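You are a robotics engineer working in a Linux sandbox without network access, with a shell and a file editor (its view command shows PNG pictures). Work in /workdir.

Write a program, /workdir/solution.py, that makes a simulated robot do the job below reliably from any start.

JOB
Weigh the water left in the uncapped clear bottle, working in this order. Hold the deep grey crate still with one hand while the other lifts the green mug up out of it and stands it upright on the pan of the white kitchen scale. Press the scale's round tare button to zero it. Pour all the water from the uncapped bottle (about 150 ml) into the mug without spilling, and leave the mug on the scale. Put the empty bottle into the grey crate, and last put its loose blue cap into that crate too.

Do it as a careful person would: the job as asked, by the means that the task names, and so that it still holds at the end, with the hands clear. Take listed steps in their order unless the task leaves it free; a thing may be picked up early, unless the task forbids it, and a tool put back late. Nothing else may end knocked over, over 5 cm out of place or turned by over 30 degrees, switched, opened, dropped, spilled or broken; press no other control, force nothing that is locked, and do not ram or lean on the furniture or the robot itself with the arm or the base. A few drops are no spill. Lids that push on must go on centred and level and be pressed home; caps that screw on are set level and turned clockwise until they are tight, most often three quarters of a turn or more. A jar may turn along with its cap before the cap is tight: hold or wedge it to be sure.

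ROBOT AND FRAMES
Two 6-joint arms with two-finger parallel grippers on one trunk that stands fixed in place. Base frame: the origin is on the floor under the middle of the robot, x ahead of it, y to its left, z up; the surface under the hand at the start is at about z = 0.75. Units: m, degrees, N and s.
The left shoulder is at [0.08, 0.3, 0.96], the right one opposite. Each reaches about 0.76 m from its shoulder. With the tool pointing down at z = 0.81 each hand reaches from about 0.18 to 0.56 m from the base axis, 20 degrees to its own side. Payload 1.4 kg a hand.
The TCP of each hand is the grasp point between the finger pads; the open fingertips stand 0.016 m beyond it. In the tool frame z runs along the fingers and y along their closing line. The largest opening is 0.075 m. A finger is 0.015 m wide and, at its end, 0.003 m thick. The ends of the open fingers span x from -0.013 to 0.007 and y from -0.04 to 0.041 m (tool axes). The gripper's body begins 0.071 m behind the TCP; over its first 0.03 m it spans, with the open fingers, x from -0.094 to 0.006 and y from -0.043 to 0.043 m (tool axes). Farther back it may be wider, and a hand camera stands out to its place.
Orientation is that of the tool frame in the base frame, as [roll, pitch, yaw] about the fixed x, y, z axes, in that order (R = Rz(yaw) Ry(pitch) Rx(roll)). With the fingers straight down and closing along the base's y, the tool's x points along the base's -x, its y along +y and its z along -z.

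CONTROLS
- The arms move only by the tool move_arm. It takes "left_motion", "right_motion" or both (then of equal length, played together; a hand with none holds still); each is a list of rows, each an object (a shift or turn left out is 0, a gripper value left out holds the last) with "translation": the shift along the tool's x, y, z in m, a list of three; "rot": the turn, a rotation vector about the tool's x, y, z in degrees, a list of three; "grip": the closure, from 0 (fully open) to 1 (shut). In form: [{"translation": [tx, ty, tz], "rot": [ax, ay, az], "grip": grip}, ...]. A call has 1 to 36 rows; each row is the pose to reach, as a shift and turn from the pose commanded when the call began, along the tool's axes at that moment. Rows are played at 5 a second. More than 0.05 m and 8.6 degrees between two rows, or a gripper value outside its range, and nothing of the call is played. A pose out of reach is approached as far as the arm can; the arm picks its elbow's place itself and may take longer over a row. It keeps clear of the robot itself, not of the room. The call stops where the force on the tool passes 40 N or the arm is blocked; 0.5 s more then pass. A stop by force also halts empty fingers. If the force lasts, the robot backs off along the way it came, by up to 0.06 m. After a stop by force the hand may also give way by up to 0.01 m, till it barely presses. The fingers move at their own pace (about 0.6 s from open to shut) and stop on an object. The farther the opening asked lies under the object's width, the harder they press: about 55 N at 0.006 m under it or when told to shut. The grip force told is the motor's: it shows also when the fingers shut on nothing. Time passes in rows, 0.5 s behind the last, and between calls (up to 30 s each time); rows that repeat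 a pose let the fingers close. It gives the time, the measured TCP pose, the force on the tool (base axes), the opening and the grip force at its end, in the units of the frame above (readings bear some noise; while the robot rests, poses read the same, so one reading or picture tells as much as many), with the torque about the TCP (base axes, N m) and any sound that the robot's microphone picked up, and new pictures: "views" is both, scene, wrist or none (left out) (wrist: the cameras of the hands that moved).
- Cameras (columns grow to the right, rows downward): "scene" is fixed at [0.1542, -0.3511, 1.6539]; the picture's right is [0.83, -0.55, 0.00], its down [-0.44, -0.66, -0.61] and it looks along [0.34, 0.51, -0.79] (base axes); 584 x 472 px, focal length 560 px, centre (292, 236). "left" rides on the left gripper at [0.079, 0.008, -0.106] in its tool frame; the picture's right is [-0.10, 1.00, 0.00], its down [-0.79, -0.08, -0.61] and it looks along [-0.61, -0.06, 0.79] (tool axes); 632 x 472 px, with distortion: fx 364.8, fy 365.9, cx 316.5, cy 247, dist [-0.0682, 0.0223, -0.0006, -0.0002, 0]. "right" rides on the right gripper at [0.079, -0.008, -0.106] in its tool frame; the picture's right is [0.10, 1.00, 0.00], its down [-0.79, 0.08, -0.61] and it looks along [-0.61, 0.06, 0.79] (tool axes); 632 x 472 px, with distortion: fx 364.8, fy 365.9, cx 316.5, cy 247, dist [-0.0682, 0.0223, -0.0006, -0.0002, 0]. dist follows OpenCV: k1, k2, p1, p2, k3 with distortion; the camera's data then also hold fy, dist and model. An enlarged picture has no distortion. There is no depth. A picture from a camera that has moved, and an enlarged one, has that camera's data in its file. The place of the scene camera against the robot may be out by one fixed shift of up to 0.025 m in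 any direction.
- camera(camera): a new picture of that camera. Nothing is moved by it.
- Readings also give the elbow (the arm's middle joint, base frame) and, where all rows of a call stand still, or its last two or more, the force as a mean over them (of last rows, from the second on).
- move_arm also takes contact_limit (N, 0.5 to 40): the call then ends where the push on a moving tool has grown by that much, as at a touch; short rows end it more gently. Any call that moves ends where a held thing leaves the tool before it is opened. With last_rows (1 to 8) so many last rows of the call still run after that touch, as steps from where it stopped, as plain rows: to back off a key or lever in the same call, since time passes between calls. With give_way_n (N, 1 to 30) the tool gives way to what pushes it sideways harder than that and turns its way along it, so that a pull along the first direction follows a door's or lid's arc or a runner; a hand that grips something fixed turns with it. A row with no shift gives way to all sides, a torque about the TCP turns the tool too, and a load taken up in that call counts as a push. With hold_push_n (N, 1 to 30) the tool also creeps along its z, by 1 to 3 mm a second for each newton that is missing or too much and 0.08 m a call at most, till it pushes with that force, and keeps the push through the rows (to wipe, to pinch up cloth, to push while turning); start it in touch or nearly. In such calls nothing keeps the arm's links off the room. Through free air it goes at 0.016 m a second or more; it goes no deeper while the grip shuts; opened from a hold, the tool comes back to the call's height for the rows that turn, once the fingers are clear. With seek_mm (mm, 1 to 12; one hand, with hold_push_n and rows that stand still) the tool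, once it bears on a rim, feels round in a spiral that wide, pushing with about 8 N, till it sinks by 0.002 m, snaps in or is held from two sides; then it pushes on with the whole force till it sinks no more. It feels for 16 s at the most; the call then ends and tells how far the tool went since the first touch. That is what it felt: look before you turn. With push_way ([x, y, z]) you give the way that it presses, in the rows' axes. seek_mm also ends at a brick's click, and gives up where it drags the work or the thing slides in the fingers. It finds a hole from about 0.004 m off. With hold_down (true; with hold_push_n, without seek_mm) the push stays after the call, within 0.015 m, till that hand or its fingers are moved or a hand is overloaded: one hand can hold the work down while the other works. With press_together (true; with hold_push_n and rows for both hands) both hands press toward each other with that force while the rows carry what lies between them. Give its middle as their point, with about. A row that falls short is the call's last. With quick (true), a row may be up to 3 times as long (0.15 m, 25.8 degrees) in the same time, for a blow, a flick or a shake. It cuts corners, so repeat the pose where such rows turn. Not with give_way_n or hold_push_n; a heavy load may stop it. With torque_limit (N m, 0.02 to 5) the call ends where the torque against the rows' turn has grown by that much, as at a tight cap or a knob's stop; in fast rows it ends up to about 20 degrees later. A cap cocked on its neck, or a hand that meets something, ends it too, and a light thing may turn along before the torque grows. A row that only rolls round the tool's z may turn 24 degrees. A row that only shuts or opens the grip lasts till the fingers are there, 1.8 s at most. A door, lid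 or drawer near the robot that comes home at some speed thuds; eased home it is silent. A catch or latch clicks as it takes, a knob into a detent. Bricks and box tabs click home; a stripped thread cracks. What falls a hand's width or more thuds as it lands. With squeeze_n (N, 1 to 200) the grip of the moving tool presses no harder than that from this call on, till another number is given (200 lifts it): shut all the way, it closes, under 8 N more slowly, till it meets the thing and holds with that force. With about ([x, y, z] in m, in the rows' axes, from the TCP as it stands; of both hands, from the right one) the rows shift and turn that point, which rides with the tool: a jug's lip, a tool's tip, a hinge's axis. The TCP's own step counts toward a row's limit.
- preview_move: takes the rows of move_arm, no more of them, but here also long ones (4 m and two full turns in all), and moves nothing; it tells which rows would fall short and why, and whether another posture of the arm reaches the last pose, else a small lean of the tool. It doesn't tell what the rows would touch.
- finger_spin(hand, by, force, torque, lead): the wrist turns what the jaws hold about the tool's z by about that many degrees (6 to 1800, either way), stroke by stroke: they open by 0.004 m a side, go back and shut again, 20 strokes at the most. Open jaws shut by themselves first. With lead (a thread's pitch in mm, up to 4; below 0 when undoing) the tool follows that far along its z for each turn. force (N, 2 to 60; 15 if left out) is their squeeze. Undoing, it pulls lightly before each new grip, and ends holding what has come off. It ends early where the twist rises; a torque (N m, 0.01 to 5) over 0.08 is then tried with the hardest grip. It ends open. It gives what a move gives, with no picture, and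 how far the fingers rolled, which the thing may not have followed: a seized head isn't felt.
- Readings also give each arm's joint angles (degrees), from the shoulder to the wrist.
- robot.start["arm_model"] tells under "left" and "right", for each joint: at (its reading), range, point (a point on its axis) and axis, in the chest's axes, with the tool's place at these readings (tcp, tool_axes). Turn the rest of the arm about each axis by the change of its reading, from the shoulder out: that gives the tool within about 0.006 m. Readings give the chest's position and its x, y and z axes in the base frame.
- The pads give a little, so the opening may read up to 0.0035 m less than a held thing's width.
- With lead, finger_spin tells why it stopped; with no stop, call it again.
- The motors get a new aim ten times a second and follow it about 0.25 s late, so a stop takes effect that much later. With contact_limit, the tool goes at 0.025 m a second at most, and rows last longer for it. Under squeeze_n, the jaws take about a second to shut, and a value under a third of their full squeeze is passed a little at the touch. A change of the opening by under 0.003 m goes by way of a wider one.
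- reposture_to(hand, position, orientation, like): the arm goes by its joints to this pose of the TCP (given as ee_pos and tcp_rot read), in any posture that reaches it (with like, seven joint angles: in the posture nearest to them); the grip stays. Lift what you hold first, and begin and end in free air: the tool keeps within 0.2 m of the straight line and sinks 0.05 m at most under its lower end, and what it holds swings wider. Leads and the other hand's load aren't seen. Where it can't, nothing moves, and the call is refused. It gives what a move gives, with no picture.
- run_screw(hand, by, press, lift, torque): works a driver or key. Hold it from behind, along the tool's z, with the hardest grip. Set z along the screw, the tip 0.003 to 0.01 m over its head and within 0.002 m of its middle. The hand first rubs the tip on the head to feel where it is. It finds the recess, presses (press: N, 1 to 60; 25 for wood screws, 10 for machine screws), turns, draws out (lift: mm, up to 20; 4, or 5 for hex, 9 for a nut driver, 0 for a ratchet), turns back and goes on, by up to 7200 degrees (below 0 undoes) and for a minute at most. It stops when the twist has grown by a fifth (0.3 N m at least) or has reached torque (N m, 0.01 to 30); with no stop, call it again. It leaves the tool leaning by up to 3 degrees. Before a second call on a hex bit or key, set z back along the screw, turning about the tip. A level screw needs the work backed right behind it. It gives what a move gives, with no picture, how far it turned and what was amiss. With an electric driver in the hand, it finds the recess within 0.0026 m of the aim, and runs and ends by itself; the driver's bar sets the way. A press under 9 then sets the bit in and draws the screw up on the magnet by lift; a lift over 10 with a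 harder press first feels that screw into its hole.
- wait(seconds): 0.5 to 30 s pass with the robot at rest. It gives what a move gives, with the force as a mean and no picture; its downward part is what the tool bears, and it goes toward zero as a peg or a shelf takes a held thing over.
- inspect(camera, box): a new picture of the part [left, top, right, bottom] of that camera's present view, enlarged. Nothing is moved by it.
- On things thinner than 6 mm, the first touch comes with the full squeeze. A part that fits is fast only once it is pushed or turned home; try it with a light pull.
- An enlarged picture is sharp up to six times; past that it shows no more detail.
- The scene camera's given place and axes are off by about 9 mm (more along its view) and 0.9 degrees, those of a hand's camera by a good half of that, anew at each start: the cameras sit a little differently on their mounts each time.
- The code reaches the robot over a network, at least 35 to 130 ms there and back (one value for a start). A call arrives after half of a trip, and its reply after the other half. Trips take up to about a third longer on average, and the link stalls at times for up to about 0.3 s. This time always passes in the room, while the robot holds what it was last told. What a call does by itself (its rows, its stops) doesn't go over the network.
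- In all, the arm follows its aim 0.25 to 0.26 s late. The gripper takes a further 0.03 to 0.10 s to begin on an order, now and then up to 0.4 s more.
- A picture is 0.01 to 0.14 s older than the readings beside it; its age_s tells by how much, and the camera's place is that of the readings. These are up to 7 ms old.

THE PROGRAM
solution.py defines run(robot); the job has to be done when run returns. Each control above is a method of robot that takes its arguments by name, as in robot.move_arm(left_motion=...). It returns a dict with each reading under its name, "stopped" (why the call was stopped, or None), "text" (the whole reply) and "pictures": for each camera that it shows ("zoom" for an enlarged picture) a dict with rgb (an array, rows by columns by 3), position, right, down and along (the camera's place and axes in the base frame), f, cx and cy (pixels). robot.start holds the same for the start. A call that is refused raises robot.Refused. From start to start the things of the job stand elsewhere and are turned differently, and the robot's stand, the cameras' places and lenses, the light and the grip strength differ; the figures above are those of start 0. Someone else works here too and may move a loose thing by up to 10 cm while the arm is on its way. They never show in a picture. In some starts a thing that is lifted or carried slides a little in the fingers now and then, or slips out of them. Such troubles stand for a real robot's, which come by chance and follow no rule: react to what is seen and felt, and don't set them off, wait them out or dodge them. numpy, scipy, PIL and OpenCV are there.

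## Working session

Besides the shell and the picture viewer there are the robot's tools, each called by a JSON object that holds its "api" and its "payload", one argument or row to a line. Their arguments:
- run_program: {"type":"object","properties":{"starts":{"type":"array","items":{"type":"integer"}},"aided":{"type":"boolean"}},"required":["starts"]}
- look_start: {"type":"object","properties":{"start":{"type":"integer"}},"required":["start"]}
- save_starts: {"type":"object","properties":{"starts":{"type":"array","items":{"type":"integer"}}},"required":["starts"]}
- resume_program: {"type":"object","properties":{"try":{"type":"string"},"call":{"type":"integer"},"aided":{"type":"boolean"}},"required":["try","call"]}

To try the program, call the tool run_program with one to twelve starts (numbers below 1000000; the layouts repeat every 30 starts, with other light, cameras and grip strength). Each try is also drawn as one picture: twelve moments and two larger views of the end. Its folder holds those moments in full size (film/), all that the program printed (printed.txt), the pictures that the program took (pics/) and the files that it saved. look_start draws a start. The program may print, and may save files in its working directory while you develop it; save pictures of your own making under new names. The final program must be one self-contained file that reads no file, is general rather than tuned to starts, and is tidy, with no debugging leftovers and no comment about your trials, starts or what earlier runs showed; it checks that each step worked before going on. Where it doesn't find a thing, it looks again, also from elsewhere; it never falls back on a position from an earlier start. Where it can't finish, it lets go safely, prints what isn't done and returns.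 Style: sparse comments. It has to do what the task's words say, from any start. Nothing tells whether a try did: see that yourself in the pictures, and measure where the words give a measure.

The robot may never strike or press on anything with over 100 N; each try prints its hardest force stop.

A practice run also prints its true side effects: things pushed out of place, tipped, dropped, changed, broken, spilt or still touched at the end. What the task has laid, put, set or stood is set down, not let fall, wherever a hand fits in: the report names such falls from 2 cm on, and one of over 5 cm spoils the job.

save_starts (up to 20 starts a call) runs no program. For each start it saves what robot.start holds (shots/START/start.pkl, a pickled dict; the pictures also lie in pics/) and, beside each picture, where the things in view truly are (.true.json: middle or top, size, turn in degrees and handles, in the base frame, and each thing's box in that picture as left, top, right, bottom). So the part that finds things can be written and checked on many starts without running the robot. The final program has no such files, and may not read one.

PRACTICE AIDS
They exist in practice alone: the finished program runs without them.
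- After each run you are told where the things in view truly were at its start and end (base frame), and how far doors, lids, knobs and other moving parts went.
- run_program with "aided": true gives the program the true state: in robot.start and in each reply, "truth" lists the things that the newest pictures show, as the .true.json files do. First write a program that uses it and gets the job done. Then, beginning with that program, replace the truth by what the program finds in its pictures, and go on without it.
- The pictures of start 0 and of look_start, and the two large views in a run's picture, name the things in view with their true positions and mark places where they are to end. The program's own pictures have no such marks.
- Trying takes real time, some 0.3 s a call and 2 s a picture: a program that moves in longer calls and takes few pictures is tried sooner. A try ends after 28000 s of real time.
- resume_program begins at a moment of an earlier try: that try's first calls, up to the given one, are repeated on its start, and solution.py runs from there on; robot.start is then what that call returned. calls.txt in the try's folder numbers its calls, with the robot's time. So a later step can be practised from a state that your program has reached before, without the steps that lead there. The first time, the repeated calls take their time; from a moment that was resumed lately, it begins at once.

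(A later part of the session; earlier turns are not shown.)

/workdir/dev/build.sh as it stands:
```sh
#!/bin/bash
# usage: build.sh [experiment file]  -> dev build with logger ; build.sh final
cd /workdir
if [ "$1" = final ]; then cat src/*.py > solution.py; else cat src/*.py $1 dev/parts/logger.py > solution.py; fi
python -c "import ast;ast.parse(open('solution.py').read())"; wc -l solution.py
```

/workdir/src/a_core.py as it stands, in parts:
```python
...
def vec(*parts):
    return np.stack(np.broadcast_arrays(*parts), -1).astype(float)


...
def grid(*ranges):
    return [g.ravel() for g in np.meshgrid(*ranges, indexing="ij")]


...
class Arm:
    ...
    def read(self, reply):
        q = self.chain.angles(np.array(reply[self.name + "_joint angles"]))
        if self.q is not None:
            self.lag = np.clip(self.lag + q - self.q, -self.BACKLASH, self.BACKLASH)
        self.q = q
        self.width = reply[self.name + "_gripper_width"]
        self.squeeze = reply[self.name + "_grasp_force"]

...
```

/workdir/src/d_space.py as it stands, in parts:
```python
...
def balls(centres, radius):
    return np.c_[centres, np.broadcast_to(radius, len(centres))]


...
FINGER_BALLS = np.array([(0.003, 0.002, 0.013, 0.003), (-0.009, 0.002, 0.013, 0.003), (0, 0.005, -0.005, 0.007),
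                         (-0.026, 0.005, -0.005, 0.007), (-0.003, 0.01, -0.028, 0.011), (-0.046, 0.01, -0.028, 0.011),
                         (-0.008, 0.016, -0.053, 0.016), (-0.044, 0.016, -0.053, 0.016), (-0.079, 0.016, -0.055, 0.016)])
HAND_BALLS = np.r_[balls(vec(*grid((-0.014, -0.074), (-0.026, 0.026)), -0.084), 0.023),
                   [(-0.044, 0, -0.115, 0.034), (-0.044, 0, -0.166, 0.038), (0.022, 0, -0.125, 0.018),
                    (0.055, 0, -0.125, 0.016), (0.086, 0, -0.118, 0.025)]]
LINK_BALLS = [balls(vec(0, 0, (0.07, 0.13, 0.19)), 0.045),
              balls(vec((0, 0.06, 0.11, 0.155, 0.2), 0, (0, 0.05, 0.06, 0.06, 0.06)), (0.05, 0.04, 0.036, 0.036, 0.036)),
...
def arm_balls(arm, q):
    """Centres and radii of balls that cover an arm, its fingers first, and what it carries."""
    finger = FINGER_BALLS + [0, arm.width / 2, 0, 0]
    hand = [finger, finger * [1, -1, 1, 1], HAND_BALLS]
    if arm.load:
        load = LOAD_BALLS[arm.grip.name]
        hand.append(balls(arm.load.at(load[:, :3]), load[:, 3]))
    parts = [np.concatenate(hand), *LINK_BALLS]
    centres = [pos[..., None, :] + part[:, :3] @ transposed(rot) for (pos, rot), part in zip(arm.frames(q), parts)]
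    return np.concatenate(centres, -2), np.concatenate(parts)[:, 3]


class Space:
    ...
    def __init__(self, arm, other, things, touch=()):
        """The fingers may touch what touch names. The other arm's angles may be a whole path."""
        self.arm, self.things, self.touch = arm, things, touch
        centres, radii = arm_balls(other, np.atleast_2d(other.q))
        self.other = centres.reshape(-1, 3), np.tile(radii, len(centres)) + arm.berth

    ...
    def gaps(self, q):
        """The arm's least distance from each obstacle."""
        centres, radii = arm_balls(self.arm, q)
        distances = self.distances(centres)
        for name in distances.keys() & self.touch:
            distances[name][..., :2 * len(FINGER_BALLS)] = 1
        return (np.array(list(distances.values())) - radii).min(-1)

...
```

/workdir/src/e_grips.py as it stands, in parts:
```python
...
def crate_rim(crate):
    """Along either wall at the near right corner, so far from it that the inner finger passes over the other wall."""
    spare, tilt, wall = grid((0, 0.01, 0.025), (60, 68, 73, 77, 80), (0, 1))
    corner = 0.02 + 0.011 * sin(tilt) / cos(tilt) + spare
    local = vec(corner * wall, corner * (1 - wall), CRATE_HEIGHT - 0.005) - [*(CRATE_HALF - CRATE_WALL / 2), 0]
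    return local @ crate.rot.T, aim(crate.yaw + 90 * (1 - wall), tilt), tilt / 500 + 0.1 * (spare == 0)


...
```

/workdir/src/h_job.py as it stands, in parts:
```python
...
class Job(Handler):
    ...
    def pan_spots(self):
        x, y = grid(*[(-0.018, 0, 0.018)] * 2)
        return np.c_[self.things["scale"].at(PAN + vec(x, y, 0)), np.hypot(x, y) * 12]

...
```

```bash
cd /workdir; python - <<'EOF'
def sub(path, old, new):
    s=open(path).read(); assert s.count(old)==1,(path,old,s.count(old)); open(path,'w').write(s.replace(old,new))
d='src/d_space.py'
sub(d,'''HAND_BALLS = np.r_[balls(vec(*grid((-0.014, -0.074), (-0.026, 0.026)), -0.084), 0.023),
                   [(-0.044, 0, -0.115, 0.034), (-0.044, 0, -0.166, 0.038), (0.022, 0, -0.125, 0.018),
                    (0.055, 0, -0.125, 0.016), (0.086, 0, -0.118, 0.025)]]
''','''PALM_BALLS = balls(vec(*grid((-0.014, -0.074), (-0.026, 0.026)), -0.084), 0.023)
WRIST_BALLS = np.array([(-0.044, 0, -0.115, 0.034), (-0.044, 0, -0.166, 0.038), (0.022, 0, -0.125, 0.018),
                        (0.055, 0, -0.125, 0.016), (0.086, 0, -0.118, 0.025)])
''')
sub(d,"finger * [1, -1, 1, 1], HAND_BALLS]","finger * [1, -1, 1, 1], PALM_BALLS, WRIST_BALLS]")
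sub(d,"[..., :2 * len(FINGER_BALLS)] = 1","[..., :2 * len(FINGER_BALLS) + len(PALM_BALLS)] = 1")
sub(d,"its fingers first,","its fingers and palm first,")
sub(d,"The fingers may touch what touch names.","Fingers and palm may touch what touch names.")
sub('src/h_job.py',"(-0.018, 0, 0.018)","(-0.022, 0, 0.022)")
sub('src/h_job.py',"np.hypot(x, y) * 12]","np.hypot(x, y) * 10]")
sub('src/h_job.py',"< 0.036","< 0.038")
sub('src/e_grips.py',"tilt / 500 + 0.1 * (spare == 0)","tilt / 100 + 0.1 * (spare == 0)")
EOF
(python -m dev.t24 0 3 6 10 17 > /tmp/s1.txt & python -m dev.t24 8 12 5 9 16 >/tmp/s2.txt; wait); cat /tmp/s[12].txt; for s in 2 3 4; do python -m dev.sim stand_mug $s 17; done
```

```text
0 [0.51 0.28] r:crate_rim h0 t68 m1.0 | l:mug_rim h-30 t35 m1.0 | put [0.48 0.01] h10 t35 arm21 | 31-36 33 [0.26 0.14 1.18] [0.24 0.14 1.08] | 30-36 35 [0.2  0.19 1.17] [0.24 0.14 1.08]
3 [0.51 0.23] r:crate_rim h0 t73 m1.0 | l:mug_rim h-30 t35 m1.0 | put [ 0.48 -0.04] h10 t35 arm28 | 30-37 40 [0.21 0.16 1.15] [0.25 0.11 1.04] | 35-17 43 [0.39 0.01 1.08] [0.35 0.06 1.01]
6 [0.51 0.18] r:crate_rim h0 t73 m1.0 | l:mug_rim h-40 t40 m1.0 | put [ 0.48 -0.09] h10 t40 arm19 | 31-37 31 [0.26 0.08 1.15] [0.25 0.06 1.05] | 32-37 31 [0.3  0.04 1.14] [0.25 0.06 1.05]
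10 [0.56 0.28] r:crate_rim h0 t73 m1.0 | l:mug_rim h-40 t35 m1.0 | put [0.53 0.01] h10 t35 arm19 | 31-36 31 [0.3  0.14 1.16] [0.28 0.13 1.06] | 30-36 33 [0.23 0.19 1.15] [0.28 0.13 1.06]
17 [0.56 0.18] r:crate_rim h0 t77 m1.0 | l:mug_rim h-30 t40 m1.0 | put [ 0.53 -0.09] h-0 t40 arm3 | 32-37 15 [0.33 0.05 1.12] [0.29 0.05 1.04] | 31-37 18 [0.29 0.09 1.13] [0.29 0.05 1.04]
8 [0.46 0.23] r:crate_rim h89 t73 m1.0 | l:mug_rim h-40 t30 m1.0 | put [ 0.47 -0.08] h-40 t30 crate24 | 33-37 38 [0.36 0.05 1.12] [0.28 0.02 1.05] | 32-37 39 [0.33 0.08 1.13] [0.28 0.02 1.05]
12 [0.46 0.17] r:crate_rim h0 t77 m1.0 | l:mug_rim h-30 t35 m1.0 | put [ 0.45 -0.11] h-0 t35 arm22 | 30-37 34 [0.2  0.13 1.13] [0.21 0.05 1.04] | 31-37 46 [0.25 0.07 1.15] [0.21 0.05 1.04]
5 [0.47 0.28] r:crate_rim h90 t73 m1.0 | l:mug_rim h-30 t25 m1.0 | put [ 0.46 -0.01] h30 t25 arm21 | 33-37 33 [0.35 0.06 1.13] [0.28 0.07 1.05] | 32-37 36 [0.32 0.09 1.15] [0.28 0.07 1.05]
9 [0.51 0.18] r:crate_rim h0 t73 m1.0 | l:mug_rim h-30 t35 m1.0 | put [ 0.47 -0.09] h10 t35 arm21 | 30-37 33 [0.22 0.14 1.13] [0.25 0.06 1.05] | 31-37 37 [0.28 0.08 1.15] [0.25 0.06 1.05]
16 [0.46 0.18] r:crate_rim h0 t77 m1.0 | l:mug_rim h-40 t30 m1.0 | put [ 0.42 -0.09] h10 t30 arm27 | 30-37 39 [0.19 0.14 1.13] [0.2  0.06 1.04] | 19-12 42 [ 0.38 -0.04  0.93] [0.35 0.03 0.94]
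17 [0.5593 0.182 ] 4s rows212 r:crate_rim h0 t77 m1.0 | l:mug_rim h-40 t40 m1.0 | put [ 0.53 -0.09] h-0 t40 arm6
17 [0.5593 0.1824] 4s rows211 r:crate_rim h0 t77 m1.0 | l:mug_rim h-40 t40 m1.0 | put [ 0.53 -0.09] h-0 t40 arm4
17 [0.5607 0.183 ] 4s rows212 r:crate_rim h0 t77 m1.0 | l:mug_rim h-40 t40 m1.0 | put [ 0.52 -0.08] h-0 t40 arm5
```

```bash
cd /workdir; dev/build.sh dev/parts/none.py; cp -r src bak/src_012
```

```text
1524 solution.py
```

{"api": "run_program", "payload": {
  "starts": [3,6,17,38,30,42,46,48,39,41],
  "aided": true
}}

```text
start 3: the program ran to its end; ended at 946 s after 466 calls; force stops 0; side effects: none; picture: runs/012_start3/film.png
truly, at the start (base frame, m): spare crate middle [0.51, 0.23, 0.835], turned 0.0 degrees; mug middle [0.462, 0.2, 0.809], turned 180.0 degrees; kitchen scale pan top [0.498, -0.06, 0.768], turned -90.0 degrees; kitchen scale tare button middle [0.394, -0.115, 0.769], slid to -0.0 (shut 0.0, open 0.002); water bottle middle [0.468, -0.207, 0.856], turned 140.0 degrees; spare crate top [0.51, 0.23, 0.762], turned 0.0 degrees; lid middle [0.61, -0.18, 0.756], turned -90.0 degrees; kitchen scale middle [0.48, -0.06, 0.759], turned -90.0 degrees
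truly, at the end (base frame, m): spare crate middle [0.51, 0.23, 0.835], turned 0.0 degrees; mug middle [0.47, -0.071, 0.815], turned -148.0 degrees; kitchen scale pan top [0.498, -0.06, 0.768], turned -90.0 degrees; kitchen scale tare button middle [0.394, -0.115, 0.769], slid to -0.0 (shut 0.0, open 0.002); water bottle middle [0.387, 0.147, 0.868], turned -81.0 degrees; spare crate top [0.51, 0.23, 0.762], turned 0.0 degrees; lid middle [0.55, 0.012, 0.774], turned 51.0 degrees; kitchen scale middle [0.48, -0.06, 0.759], turned -90.0 degrees
truly, parts that move: kitchen scale tare button slides from 0 (shut) to 2 (open) mm: -0 at the start, -0 to 2 on the way, -0 at the end
Trouble: a move was stopped: stopped in row 20 (left hand): the held thing left the tool; the commanded pose is now the measured one.
Trouble: the bottle is not to be seen.
Trouble: the bottle is not to be seen.
Trouble: the bottle is not to be seen.
Trouble: the bottle is not to be seen.
Trouble: the bottle is not to be seen.
Trouble: the bottle is not to be seen.
Not done: put the cap into the crate.

start 6: the program ran to its end; ended at 586 s after 273 calls; force stops 0; side effects: none; picture: runs/012_start6/film.png
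truly, at the start (base frame, m): spare crate middle [0.51, 0.18, 0.835], turned 0.0 degrees; mug middle [0.462, 0.15, 0.809], turned 180.0 degrees; kitchen scale pan top [0.498, -0.11, 0.768], turned -90.0 degrees; kitchen scale tare button middle [0.394, -0.165, 0.769], slid to -0.0 (shut 0.0, open 0.002); water bottle middle [0.472, -0.259, 0.856], turned 123.0 degrees; spare crate top [0.51, 0.18, 0.762], turned 0.0 degrees; lid middle [0.61, -0.23, 0.756], turned -90.0 degrees; kitchen scale middle [0.48, -0.11, 0.759], turned -90.0 degrees
truly, at the end (base frame, m): spare crate middle [0.51, 0.18, 0.835], turned 0.0 degrees; mug middle [0.476, -0.104, 0.815], turned -126.0 degrees; kitchen scale pan top [0.498, -0.11, 0.768], turned -90.0 degrees; kitchen scale tare button middle [0.394, -0.165, 0.769], slid to -0.0 (shut 0.0, open 0.002); water bottle middle [0.377, 0.131, 0.868], turned 147.0 degrees; spare crate top [0.51, 0.18, 0.762], turned 0.0 degrees; lid middle [0.598, 0.226, 0.768], turned -76.0 degrees; kitchen scale middle [0.48, -0.11, 0.759], turned -90.0 degrees
truly, parts that move: kitchen scale tare button slides from 0 (shut) to 2 (open) mm: -0 at the start, -0 to 2 on the way, -0 at the end
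Trouble: a move was stopped: stopped in row 13 (left hand): the held thing left the tool; the commanded pose is now the measured one.
Done. The water in the mug weighs 155 g.

start 17: the program ran to its end; ended at 425 s after 209 calls; force stops 0; side effects: none; picture: runs/012_start17/film.png
truly, at the start (base frame, m): spare crate middle [0.56, 0.18, 0.835], turned 0.0 degrees; mug middle [0.512, 0.15, 0.809], turned 180.0 degrees; kitchen scale pan top [0.548, -0.11, 0.768], turned -90.0 degrees; water bottle middle [0.427, -0.251, 0.856], turned -87.0 degrees; lid middle [0.66, -0.23, 0.756], turned -90.0 degrees; kitchen scale middle [0.53, -0.11, 0.759], turned -90.0 degrees
truly, at the end (base frame, m): spare crate middle [0.56, 0.18, 0.835], turned 0.0 degrees; mug middle [0.513, -0.098, 0.815], turned -150.0 degrees; kitchen scale pan top [0.548, -0.11, 0.768], turned -90.0 degrees; kitchen scale tare button middle [0.444, -0.165, 0.769], slid to -0.0 (shut 0.0, open 0.002); water bottle middle [0.431, 0.104, 0.868], turned 113.0 degrees; spare crate top [0.56, 0.18, 0.762], turned 0.0 degrees; lid middle [0.56, 0.16, 0.768], turned -75.0 degrees; kitchen scale middle [0.53, -0.11, 0.759], turned -90.0 degrees
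truly, parts that move: kitchen scale tare button slides from 0 (shut) to 2 (open) mm: -0 at the start, -0 to 1.3 on the way, -0 at the end
Done. The water in the mug weighs 154 g.

start 38: the program ran to its end; ended at 567 s after 292 calls; force stops 0; side effects: none; picture: runs/012_start38/film.png
truly, at the start (base frame, m): spare crate middle [0.469, 0.229, 0.835], turned -1.0 degrees; mug middle [0.418, 0.2, 0.809], turned 180.0 degrees; kitchen scale pan top [0.448, -0.06, 0.768], turned -90.0 degrees; water bottle middle [0.317, -0.203, 0.856], turned -51.0 degrees; spare crate top [0.469, 0.229, 0.762], turned -1.0 degrees; lid middle [0.56, -0.18, 0.756], turned -90.0 degrees; kitchen scale middle [0.43, -0.06, 0.759], turned -90.0 degrees
truly, at the end (base frame, m): spare crate middle [0.468, 0.228, 0.835], turned -1.0 degrees; mug middle [0.438, -0.079, 0.815], turned -140.0 degrees; kitchen scale pan top [0.448, -0.06, 0.768], turned -90.0 degrees; kitchen scale tare button middle [0.344, -0.115, 0.769], slid to -0.0 (shut 0.0, open 0.002); water bottle middle [0.337, 0.147, 0.868], turned 87.0 degrees; spare crate top [0.468, 0.228, 0.762], turned -1.0 degrees; lid middle [0.516, 0.205, 0.768], turned -58.0 degrees; kitchen scale middle [0.43, -0.06, 0.759], turned -90.0 degrees
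truly, parts that move: kitchen scale tare button slides from 0 (shut) to 2 (open) mm: -0 at the start, -0 to 2 on the way, -0 at the end
Trouble: the try to pour the water into the mug did not work.
Done. The water in the mug weighs 155 g.

start 30: the program ran to its end; ended at 447 s after 215 calls; force stops 0; side effects: none; picture: runs/012_start30/film.png
truly, at the start (base frame, m): spare crate middle [0.51, 0.28, 0.835], turned 0.0 degrees; mug middle [0.462, 0.25, 0.809], turned 180.0 degrees; kitchen scale pan top [0.498, -0.01, 0.768], turned -90.0 degrees; kitchen scale tare button middle [0.394, -0.065, 0.769], slid to -0.0 (shut 0.0, open 0.002); water bottle middle [0.4, -0.154, 0.856], turned 150.0 degrees; spare crate top [0.51, 0.28, 0.762], turned 0.0 degrees; lid middle [0.61, -0.13, 0.756], turned -90.0 degrees; kitchen scale middle [0.48, -0.01, 0.759], turned -90.0 degrees
truly, at the end (base frame, m): spare crate middle [0.51, 0.281, 0.835], turned 0.0 degrees; mug middle [0.462, -0.018, 0.815], turned -149.0 degrees; kitchen scale pan top [0.498, -0.01, 0.768], turned -90.0 degrees; kitchen scale tare button middle [0.394, -0.065, 0.769], slid to -0.0 (shut 0.0, open 0.002); water bottle middle [0.382, 0.199, 0.868], turned -128.0 degrees; spare crate top [0.51, 0.281, 0.762], turned 0.0 degrees; lid middle [0.553, 0.261, 0.768], turned -57.0 degrees
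truly, parts that move: kitchen scale tare button slides from 0 (shut) to 2 (open) mm: -0 at the start, -0 to 1.3 on the way, -0 at the end
Done. The water in the mug weighs 155 g.

start 42: the program ran to its end; ended at 447 s after 217 calls; force stops 0; side effects: none; picture: runs/012_start42/film.png
truly, at the start (base frame, m): spare crate middle [0.46, 0.18, 0.835], turned 0.0 degrees; mug middle [0.412, 0.15, 0.809], turned 180.0 degrees; kitchen scale pan top [0.448, -0.11, 0.768], turned -90.0 degrees; kitchen scale tare button middle [0.344, -0.165, 0.769], slid to -0.0 (shut 0.0, open 0.002); water bottle middle [0.351, -0.27, 0.856], turned -91.0 degrees; spare crate top [0.46, 0.18, 0.762], turned 0.0 degrees; lid middle [0.56, -0.23, 0.756], turned -90.0 degrees; kitchen scale middle [0.43, -0.11, 0.759], turned -90.0 degrees
truly, at the end (base frame, m): spare crate middle [0.46, 0.181, 0.835], turned 0.0 degrees; mug middle [0.423, -0.105, 0.815], turned -135.0 degrees; kitchen scale pan top [0.448, -0.11, 0.768], turned -90.0 degrees; kitchen scale tare button middle [0.344, -0.165, 0.769], slid to -0.0 (shut 0.0, open 0.002); water bottle middle [0.377, 0.133, 0.868], turned 47.0 degrees; spare crate top [0.46, 0.181, 0.762], turned 0.0 degrees; lid middle [0.548, 0.158, 0.768], turned -58.0 degrees; kitchen scale middle [0.43, -0.11, 0.759], turned -90.0 degrees
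truly, parts that move: kitchen scale tare button slides from 0 (shut) to 2 (open) mm: -0 at the start, -0 to 2 on the way, -0 at the end
Done. The water in the mug weighs 155 g.

start 46: the program ran to its end; ended at 385 s after 194 calls; force stops 0; side effects: none; picture: runs/012_start46/film.png
truly, at the start (base frame, m): spare crate middle [0.46, 0.18, 0.835], turned 0.0 degrees; mug middle [0.412, 0.15, 0.809], turned 180.0 degrees; kitchen scale pan top [0.448, -0.11, 0.768], turned -90.0 degrees; kitchen scale tare button middle [0.344, -0.165, 0.769], slid to -0.0 (shut 0.0, open 0.002); water bottle middle [0.459, -0.247, 0.856], turned -169.0 degrees; spare crate top [0.46, 0.18, 0.762], turned 0.0 degrees; lid middle [0.56, -0.23, 0.756], turned -90.0 degrees; kitchen scale middle [0.43, -0.11, 0.759], turned -90.0 degrees
truly, at the end (base frame, m): spare crate middle [0.46, 0.18, 0.835], turned 0.0 degrees; mug middle [0.438, -0.125, 0.815], turned -150.0 degrees; kitchen scale pan top [0.448, -0.11, 0.768], turned -90.0 degrees; kitchen scale tare button middle [0.344, -0.165, 0.769], slid to -0.0 (shut 0.0, open 0.002); water bottle middle [0.378, 0.13, 0.868], turned -76.0 degrees; spare crate top [0.46, 0.18, 0.762], turned 0.0 degrees; lid middle [0.548, 0.192, 0.768], turned -48.0 degrees; kitchen scale middle [0.43, -0.11, 0.759], turned -90.0 degrees
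truly, parts that move: kitchen scale tare button slides from 0 (shut) to 2 (open) mm: -0 at the start, -0 to 2 on the way, -0 at the end
Done. The water in the mug weighs 155 g.

start 48: the program ran to its end; ended at 418 s after 211 calls; force stops 0; side effects: none; picture: runs/012_start48/film.png
truly, at the start (base frame, m): spare crate middle [0.466, 0.229, 0.835], turned -1.0 degrees; mug middle [0.414, 0.2, 0.809], turned 180.0 degrees; kitchen scale pan top [0.448, -0.06, 0.768], turned -90.0 degrees; water bottle middle [0.362, -0.209, 0.856], turned -62.0 degrees; spare crate top [0.466, 0.229, 0.762], turned -1.0 degrees; lid middle [0.56, -0.18, 0.756], turned -90.0 degrees; kitchen scale middle [0.43, -0.06, 0.759], turned -90.0 degrees
truly, at the end (base frame, m): spare crate middle [0.466, 0.229, 0.835], turned -1.0 degrees; mug middle [0.454, -0.086, 0.815], turned -175.0 degrees; kitchen scale pan top [0.448, -0.06, 0.768], turned -90.0 degrees; kitchen scale tare button middle [0.344, -0.115, 0.769], slid to -0.0 (shut 0.0, open 0.002); water bottle middle [0.379, 0.153, 0.868], turned -41.0 degrees; spare crate top [0.466, 0.229, 0.762], turned -1.0 degrees; lid middle [0.513, 0.243, 0.768], turned -20.0 degrees; kitchen scale middle [0.43, -0.06, 0.759], turned -90.0 degrees
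truly, parts that move: kitchen scale tare button slides from 0 (shut) to 2 (open) mm: -0 at the start, -0 to 2 on the way, -0 at the end
Done. The water in the mug weighs 155 g.

start 39: the program ran to its end; ended at 512 s after 266 calls; force stops 0; side effects: none; picture: runs/012_start39/film.png
truly, at the start (base frame, m): spare crate middle [0.51, 0.18, 0.835], turned 0.0 degrees; mug middle [0.462, 0.15, 0.809], turned 180.0 degrees; kitchen scale pan top [0.498, -0.11, 0.768], turned -90.0 degrees; kitchen scale tare button middle [0.394, -0.165, 0.769], slid to -0.0 (shut 0.0, open 0.002); water bottle middle [0.443, -0.252, 0.856], turned -8.0 degrees; spare crate top [0.51, 0.18, 0.762], turned 0.0 degrees; lid middle [0.61, -0.23, 0.756], turned -90.0 degrees; kitchen scale middle [0.48, -0.11, 0.759], turned -90.0 degrees
truly, at the end (base frame, m): spare crate middle [0.51, 0.181, 0.835], turned 0.0 degrees; mug middle [0.442, -0.076, 0.815], turned -156.0 degrees; kitchen scale pan top [0.498, -0.11, 0.768], turned -90.0 degrees; kitchen scale tare button middle [0.394, -0.165, 0.769], slid to -0.0 (shut 0.0, open 0.002); water bottle middle [0.443, -0.252, 0.856], turned -8.0 degrees; spare crate top [0.51, 0.181, 0.762], turned 0.0 degrees; lid middle [0.61, -0.23, 0.756], turned -90.0 degrees; kitchen scale middle [0.48, -0.11, 0.759], turned -90.0 degrees
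truly, parts that move: kitchen scale tare button slides from 0 (shut) to 2 (open) mm: -0 at the start, -0 to -0 on the way, -0 at the end
Trouble: a move was stopped: row 2 (row 2: the arm would meet the other arm; short by 0.009 m and 1.0 degrees).
Trouble: a move was stopped: row 1 (row 1: the arm would meet the other arm; short by 0.005 m and 1.0 degrees).
Trouble: a move was stopped: row 1 (row 1: the arm would meet the other arm; short by 0.003 m and 1.0 degrees).
Trouble: a move was stopped: row 1 (row 1: the arm would meet the other arm; short by 0.006 m and 1.0 degrees).
Trouble: a move was stopped: row 7 (row 7: the arm would meet the other arm; short by 0.007 m and 1.0 degrees).
Trouble: a move was stopped: row 1 (row 1: the arm would meet the other arm; short by 0.007 m and 1.0 degrees).
Trouble: a move was stopped: row 15 (row 15: joint 4 at its end (1 is at the shoulder); short by 0.027 m and 3.0 degrees).
Trouble: the left hand has no way to the mug.
Trouble: the left hand has no way to the mug.
Trouble: the left hand has no way to the mug.
Trouble: the left hand has no way to the mug.
Trouble: the left hand has no way to the mug.
Not done: stand the mug on the scale; zero the scale; pour the water into the mug; read the water's weight; put the bottle into the crate; put the cap into the crate.

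start 41: the program ran to its end; ended at 394 s after 200 calls; force stops 0; side effects: none; picture: runs/012_start41/film.png
truly, at the start (base frame, m): spare crate middle [0.51, 0.23, 0.835], turned 0.0 degrees; mug middle [0.462, 0.2, 0.809], turned 180.0 degrees; kitchen scale pan top [0.498, -0.06, 0.768], turned -90.0 degrees; water bottle middle [0.374, -0.208, 0.856], turned -138.0 degrees; spare crate top [0.51, 0.23, 0.762], turned 0.0 degrees; lid middle [0.61, -0.18, 0.756], turned -90.0 degrees; kitchen scale middle [0.48, -0.06, 0.759], turned -90.0 degrees
truly, at the end (base frame, m): spare crate middle [0.51, 0.229, 0.835], turned 0.0 degrees; mug middle [0.466, -0.053, 0.815], turned -137.0 degrees; kitchen scale pan top [0.498, -0.06, 0.768], turned -90.0 degrees; kitchen scale tare button middle [0.394, -0.115, 0.769], slid to -0.0 (shut 0.0, open 0.002); water bottle middle [0.381, 0.144, 0.868], turned 3.0 degrees; spare crate top [0.51, 0.229, 0.762], turned 0.0 degrees; lid middle [0.557, 0.21, 0.768], turned -59.0 degrees
truly, parts that move: kitchen scale tare button slides from 0 (shut) to 2 (open) mm: -0 at the start, -0 to 2 on the way, -0 at the end
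Done. The water in the mug weighs 155 g.
```

```bash
cd /workdir; for n in 3 6; do echo == $n; awk '/cap_sides/{p=1} p' runs/012_start$n/trace.txt | cut -c1-150 | head -32; done; echo == 6; grep -n -B8 -A6 "STOP" runs/012_start6/trace.txt | cut -c1-150 | head -40; echo == 39;  head -50 runs/012_start39/trace.txt | tail -45 | cut -c1-170
```

```text
== 3
160 choose right cap_sides h70 t40 [-4, -10, 18]
162 confirm cap True s0.94 err[2, 0, -1]
169 take w30.5 f15.5
171 check_load cap w30.5 s0.94 lean0 true0 err[7, -1, 6]
173 check_load cap w30.5 s0.94 lean0 true0 err[-2, 0, 5]
178 press_down h30 t40 off[5, 2, 5] cmd[0, 0, -1] F[-2.1, -0.8, 6.0]
181 confirm cap True s0.94 err[-2, 0, 2]
183 choose left cap_sides h-40 t35 [-7, 6, 19]
185 confirm cap True s0.94 err[1, 2, 3]
187 take w30.3 f16.0
189 check_load cap w30.3 s0.94 lean1 true1 err[-1, 3, 3]
190 play STOP stopped in row 20 (left hand): the held thing left the tool; the commanded pose is now the measured one
190 FAILURE in travel a move was stopped: stopped in row 20 (left hand): the held thing left the tool; the commanded pose is now the measured one
194 free left
195 free right
196 free left
228 spot crate True [509, 227, 750] s0.48 n20
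228 spot scale True [479, -59, 750] s0.60 n20 err[-1, 1, 0]
228 spot mug True [485, -61, 768] s0.40 n20 err[-1, 0, 0]
228 spot bottle False [386, 148, 763] s1.00 n20 err[-1, 1, 1]
233 spot bottle False [386, 148, 763] s1.00 n2 err[-1, 1, 1]
235 spot bottle False [386, 148, 763] s1.00 n3 err[-1, 1, 1]
237 spot bottle False [386, 148, 763] s1.00 n4 err[-1, 1, 1]
237 FAILURE in find the bottle is not to be seen
239 free left
240 free right
241 free left
273 spot crate True [509, 228, 750] s0.45 n20
273 spot scale True [480, -58, 750] s0.61 n20 err[0, 2, 0]
273 spot mug True [486, -60, 768] s0.38 n20 err[0, 1, 0]
273 spot bottle False [386, 148, 763] s1.00 n20 err[-1, 1, 1]
278 spot bottle False [386, 148, 763] s1.00 n2 err[-1, 1, 1]
== 6
231 choose right cap_sides h70 t40 [-4, -10, 18]
233 confirm cap True s0.93 err[2, -2, 0]
238 take w30.8 f16.9
240 check_load cap w30.8 s0.93 lean2 true1 err[2, -3, 2]
242 check_load cap w30.8 s0.93 lean1 true1 err[1, -2, 2]
249 press_down h30 t40 off[5, 1, 1] cmd[0, 0, -5] F[-1.2, -0.9, 7.1]
252 confirm cap True s0.92 err[2, -3, 1]
254 choose left cap_sides h-60 t45 [-6, 10, 18]
256 confirm cap True s0.92 err[1, -5, 4]
259 take w30.8 f17.2
261 check_load cap w30.8 s0.92 lean1 true1 err[0, -5, 4]
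263 check_load cap w30.9 s0.92 lean0 true0 err[3, -1, 3]
269 press_down h-0 t45 off[4, 0, 2] cmd[0, 0, -5] F[-1.2, 0.6, 3.6]
272 confirm cap True s0.72 err[5, 1, 2]
== 6
4-34 spot bottle True [472, -260, 750] s0.67 n20 err[-1, -1, 0]
5-34 spot cap True [610, -230, 750] s0.76 n20 err[0, 0, 0]
6-35 choose right crate_rim h0 t77 [-116, -144, 165]
7-37 confirm crate True s0.47
8-42 take w10.3 f26.0
9-43 choose left mug_rim h-30 t35 [18, 30, 83]
10-45 confirm mug True s0.60 err[0, -3, 0]
11-50 take w6.9 f47.2
12:51 play STOP stopped in row 13 (left hand): the held thing left the tool; the commanded pose is now the measured one
13-51 FAILURE in pick a move was stopped: stopped in row 13 (left hand): the held thing left the tool; the commanded pose is now the measured one
14-55 free left
15-60 free right
16-61 free left
17-93 spot crate True [511, 177, 750] s0.40 n20
18-93 spot scale True [481, -110, 750] s0.55 n20 err[1, 0, 0]
== 39
35 choose right crate_rim h0 t73 [-128, -144, 165]
37 confirm crate True s0.40
42 take w10.4 f26.5
43 choose left mug_rim h-30 t35 [18, 30, 83]
45 confirm mug True s0.62 err[-3, 0, -1]
48 take w7.2 f46.4
50 check_load mug w7.1 s0.62 lean3 true3 err[-1, -2, -2]
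52 check_load mug w7.1 s0.62 lean3 true2 err[-4, -2, 2]
53 play STOP row 2 (row 2: the arm would meet the other arm; short by 0.009 m and 1.0 degrees)
53 FAILURE in press_down a move was stopped: row 2 (row 2: the arm would meet the other arm; short by 0.009 m and 1.0 degrees)
55 play STOP row 1 (row 1: the arm would meet the other arm; short by 0.005 m and 1.0 degrees)
55 FAILURE in travel a move was stopped: row 1 (row 1: the arm would meet the other arm; short by 0.005 m and 1.0 degrees)
58 play STOP row 1 (row 1: the arm would meet the other arm; short by 0.009 m and 1.0 degrees)
59 play STOP row 1 (row 1: the arm would meet the other arm; short by 0.009 m and 0.0 degrees)
60 play STOP row 1 (row 1: the arm would meet the other arm; short by 0.003 m and 1.0 degrees)
60 FAILURE in travel a move was stopped: row 1 (row 1: the arm would meet the other arm; short by 0.003 m and 1.0 degrees)
62 play STOP row 1 (row 1: the arm would meet the other arm; short by 0.006 m and 1.0 degrees)
62 FAILURE in travel a move was stopped: row 1 (row 1: the arm would meet the other arm; short by 0.006 m and 1.0 degrees)
63 play STOP row 1 (row 1: the arm would meet the other arm; short by 0.007 m and 0.0 degrees)
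66 abandon left
69 play STOP row 8 (row 8: the arm would meet the other arm; short by 0.014 m and 0.0 degrees)
70 play STOP row 7 (row 7: the arm would meet the other arm; short by 0.007 m and 1.0 degrees)
70 FAILURE in orient a move was stopped: row 7 (row 7: the arm would meet the other arm; short by 0.007 m and 1.0 degrees)
72 play STOP row 1 (row 1: the arm would meet the other arm; short by 0.007 m and 1.0 degrees)
72 FAILURE in travel a move was stopped: row 1 (row 1: the arm would meet the other arm; short by 0.007 m and 1.0 degrees)
74 free right
76 play STOP row 15 (row 15: joint 4 at its end (1 is at the shoulder); short by 0.027 m and 3.0 degrees)
76 FAILURE in travel a move was stopped: row 15 (row 15: joint 4 at its end (1 is at the shoulder); short by 0.027 m and 3.0 degrees)
108 spot crate True [506, 178, 750] s0.45 n20
108 spot scale True [479, -110, 750] s0.68 n20 err[-1, 0, 0]
108 spot mug True [458, -69, 768] s0.48 n20 err[-2, 0, 0]
108 spot bottle True [442, -251, 750] s0.62 n20 err[-1, 1, 0]
108 spot cap True [607, -229, 750] s0.75 n20 err[-3, 1, 0]
109 FAILURE in choose the left hand has no way to the mug
111 free left
113 free right
114 free left
146 spot crate True [505, 179, 750] s0.49 n20
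146 spot scale True [478, -109, 750] s0.66 n20 err[-2, 1, 0]
146 spot mug True [458, -68, 768] s0.48 n20 err[-2, 1, 0]
146 spot bottle True [442, -251, 750] s0.67 n20 err[-1, 1, 0]
146 spot cap True [607, -229, 750] s0.78 n20 err[-3, 1, 0]
147 FAILURE in choose the left hand has no way to the mug
149 free left
151 free right
```

```bash
cd /workdir; grep "check_load bottle w[56]\|FAIL" runs/012_start38/trace.txt | cut -c1-150; grep -h "read_display" runs/012*/trace.txt | cut -d' ' -f3- | tr '\n' ' '; echo; grep -H "confirm.*False" runs/012*/trace.txt | cut -c10-90
```

```text
95 check_load bottle w60.0 s0.97 lean2 true2 err[1, 0, -1]
100 check_load bottle w60.0 s0.78 lean39 true40 err[2, 0, -1]
102 check_load bottle w60.0 s0.66 lean58 true59 err[2, -3, 1]
104 check_load bottle w60.0 s0.61 lean79 true76 err[3, -1, -1]
109 check_load bottle w60.0 s0.67 lean82 true83 err[2, -1, 0]
111 check_load bottle w60.0 s0.85 lean91 true94 err[1, -1, 1]
113 check_load bottle w59.4 s0.63 lean107 true103 err[0, -6, 4]
115 check_load bottle w59.1 s0.64 lean106 true101 err[0, -6, 3]
117 check_load bottle w59.1 s0.66 lean114 true106 err[2, -6, 8]
120 check_load bottle w59.1 s0.63 lean114 true117 err[2, 0, 2]
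124 check_load bottle w58.7 s0.69 lean1 true3 err[1, 2, 1]
138 FAILURE in work the try to pour the water into the mug did not work
182 check_load bottle w59.1 s0.93 lean2 true1 err[1, 0, 1]
187 check_load bottle w59.1 s0.96 lean38 true39 err[1, 2, 2]
189 check_load bottle w59.1 s0.83 lean61 true61 err[1, 1, 1]
191 check_load bottle w58.8 s0.70 lean81 true76 err[0, -3, 2]
196 check_load bottle w58.8 s0.79 lean82 true82 err[1, 2, 0]
198 check_load bottle w58.8 s0.82 lean93 true93 err[-1, 0, 2]
200 check_load bottle w58.8 s0.85 lean99 true99 err[-1, 0, 2]
202 check_load bottle w58.8 s0.85 lean105 true105 err[-1, 1, 1]
204 check_load bottle w58.8 s0.86 lean111 true111 err[-1, 0, 1]
207 check_load bottle w58.8 s0.86 lean124 true124 err[-2, 1, 2]
211 check_load bottle w58.8 s0.89 lean1 true2 err[0, 0, 1]
[0] [154] [0] [154] [None, 0] [None, 155] [None, 0] [155] [0] [155] [0] [155] [0] [155] [0] [None, 155] [0] [155] 
start17/trace.txt:134 confirm bottle False s0.00 err[-1, -1, 0]
start3/trace.txt:60 confirm mug False s0.00 err[-8, -1, 0]
start30/trace.txt:136 confirm bottle False s0.00 err[5, 6, 0]
start38/trace.txt:133 confirm bottle False s0.00 err[2, 6, 0]
start42/trace.txt:60 confirm mug False s0.00 err[-9, 2, 0]
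start42/trace.txt:136 confirm bottle False s0.00 err[1, 5, 0]
start6/trace.txt:122 confirm mug False s0.00 err[-9, -2, 0]
```

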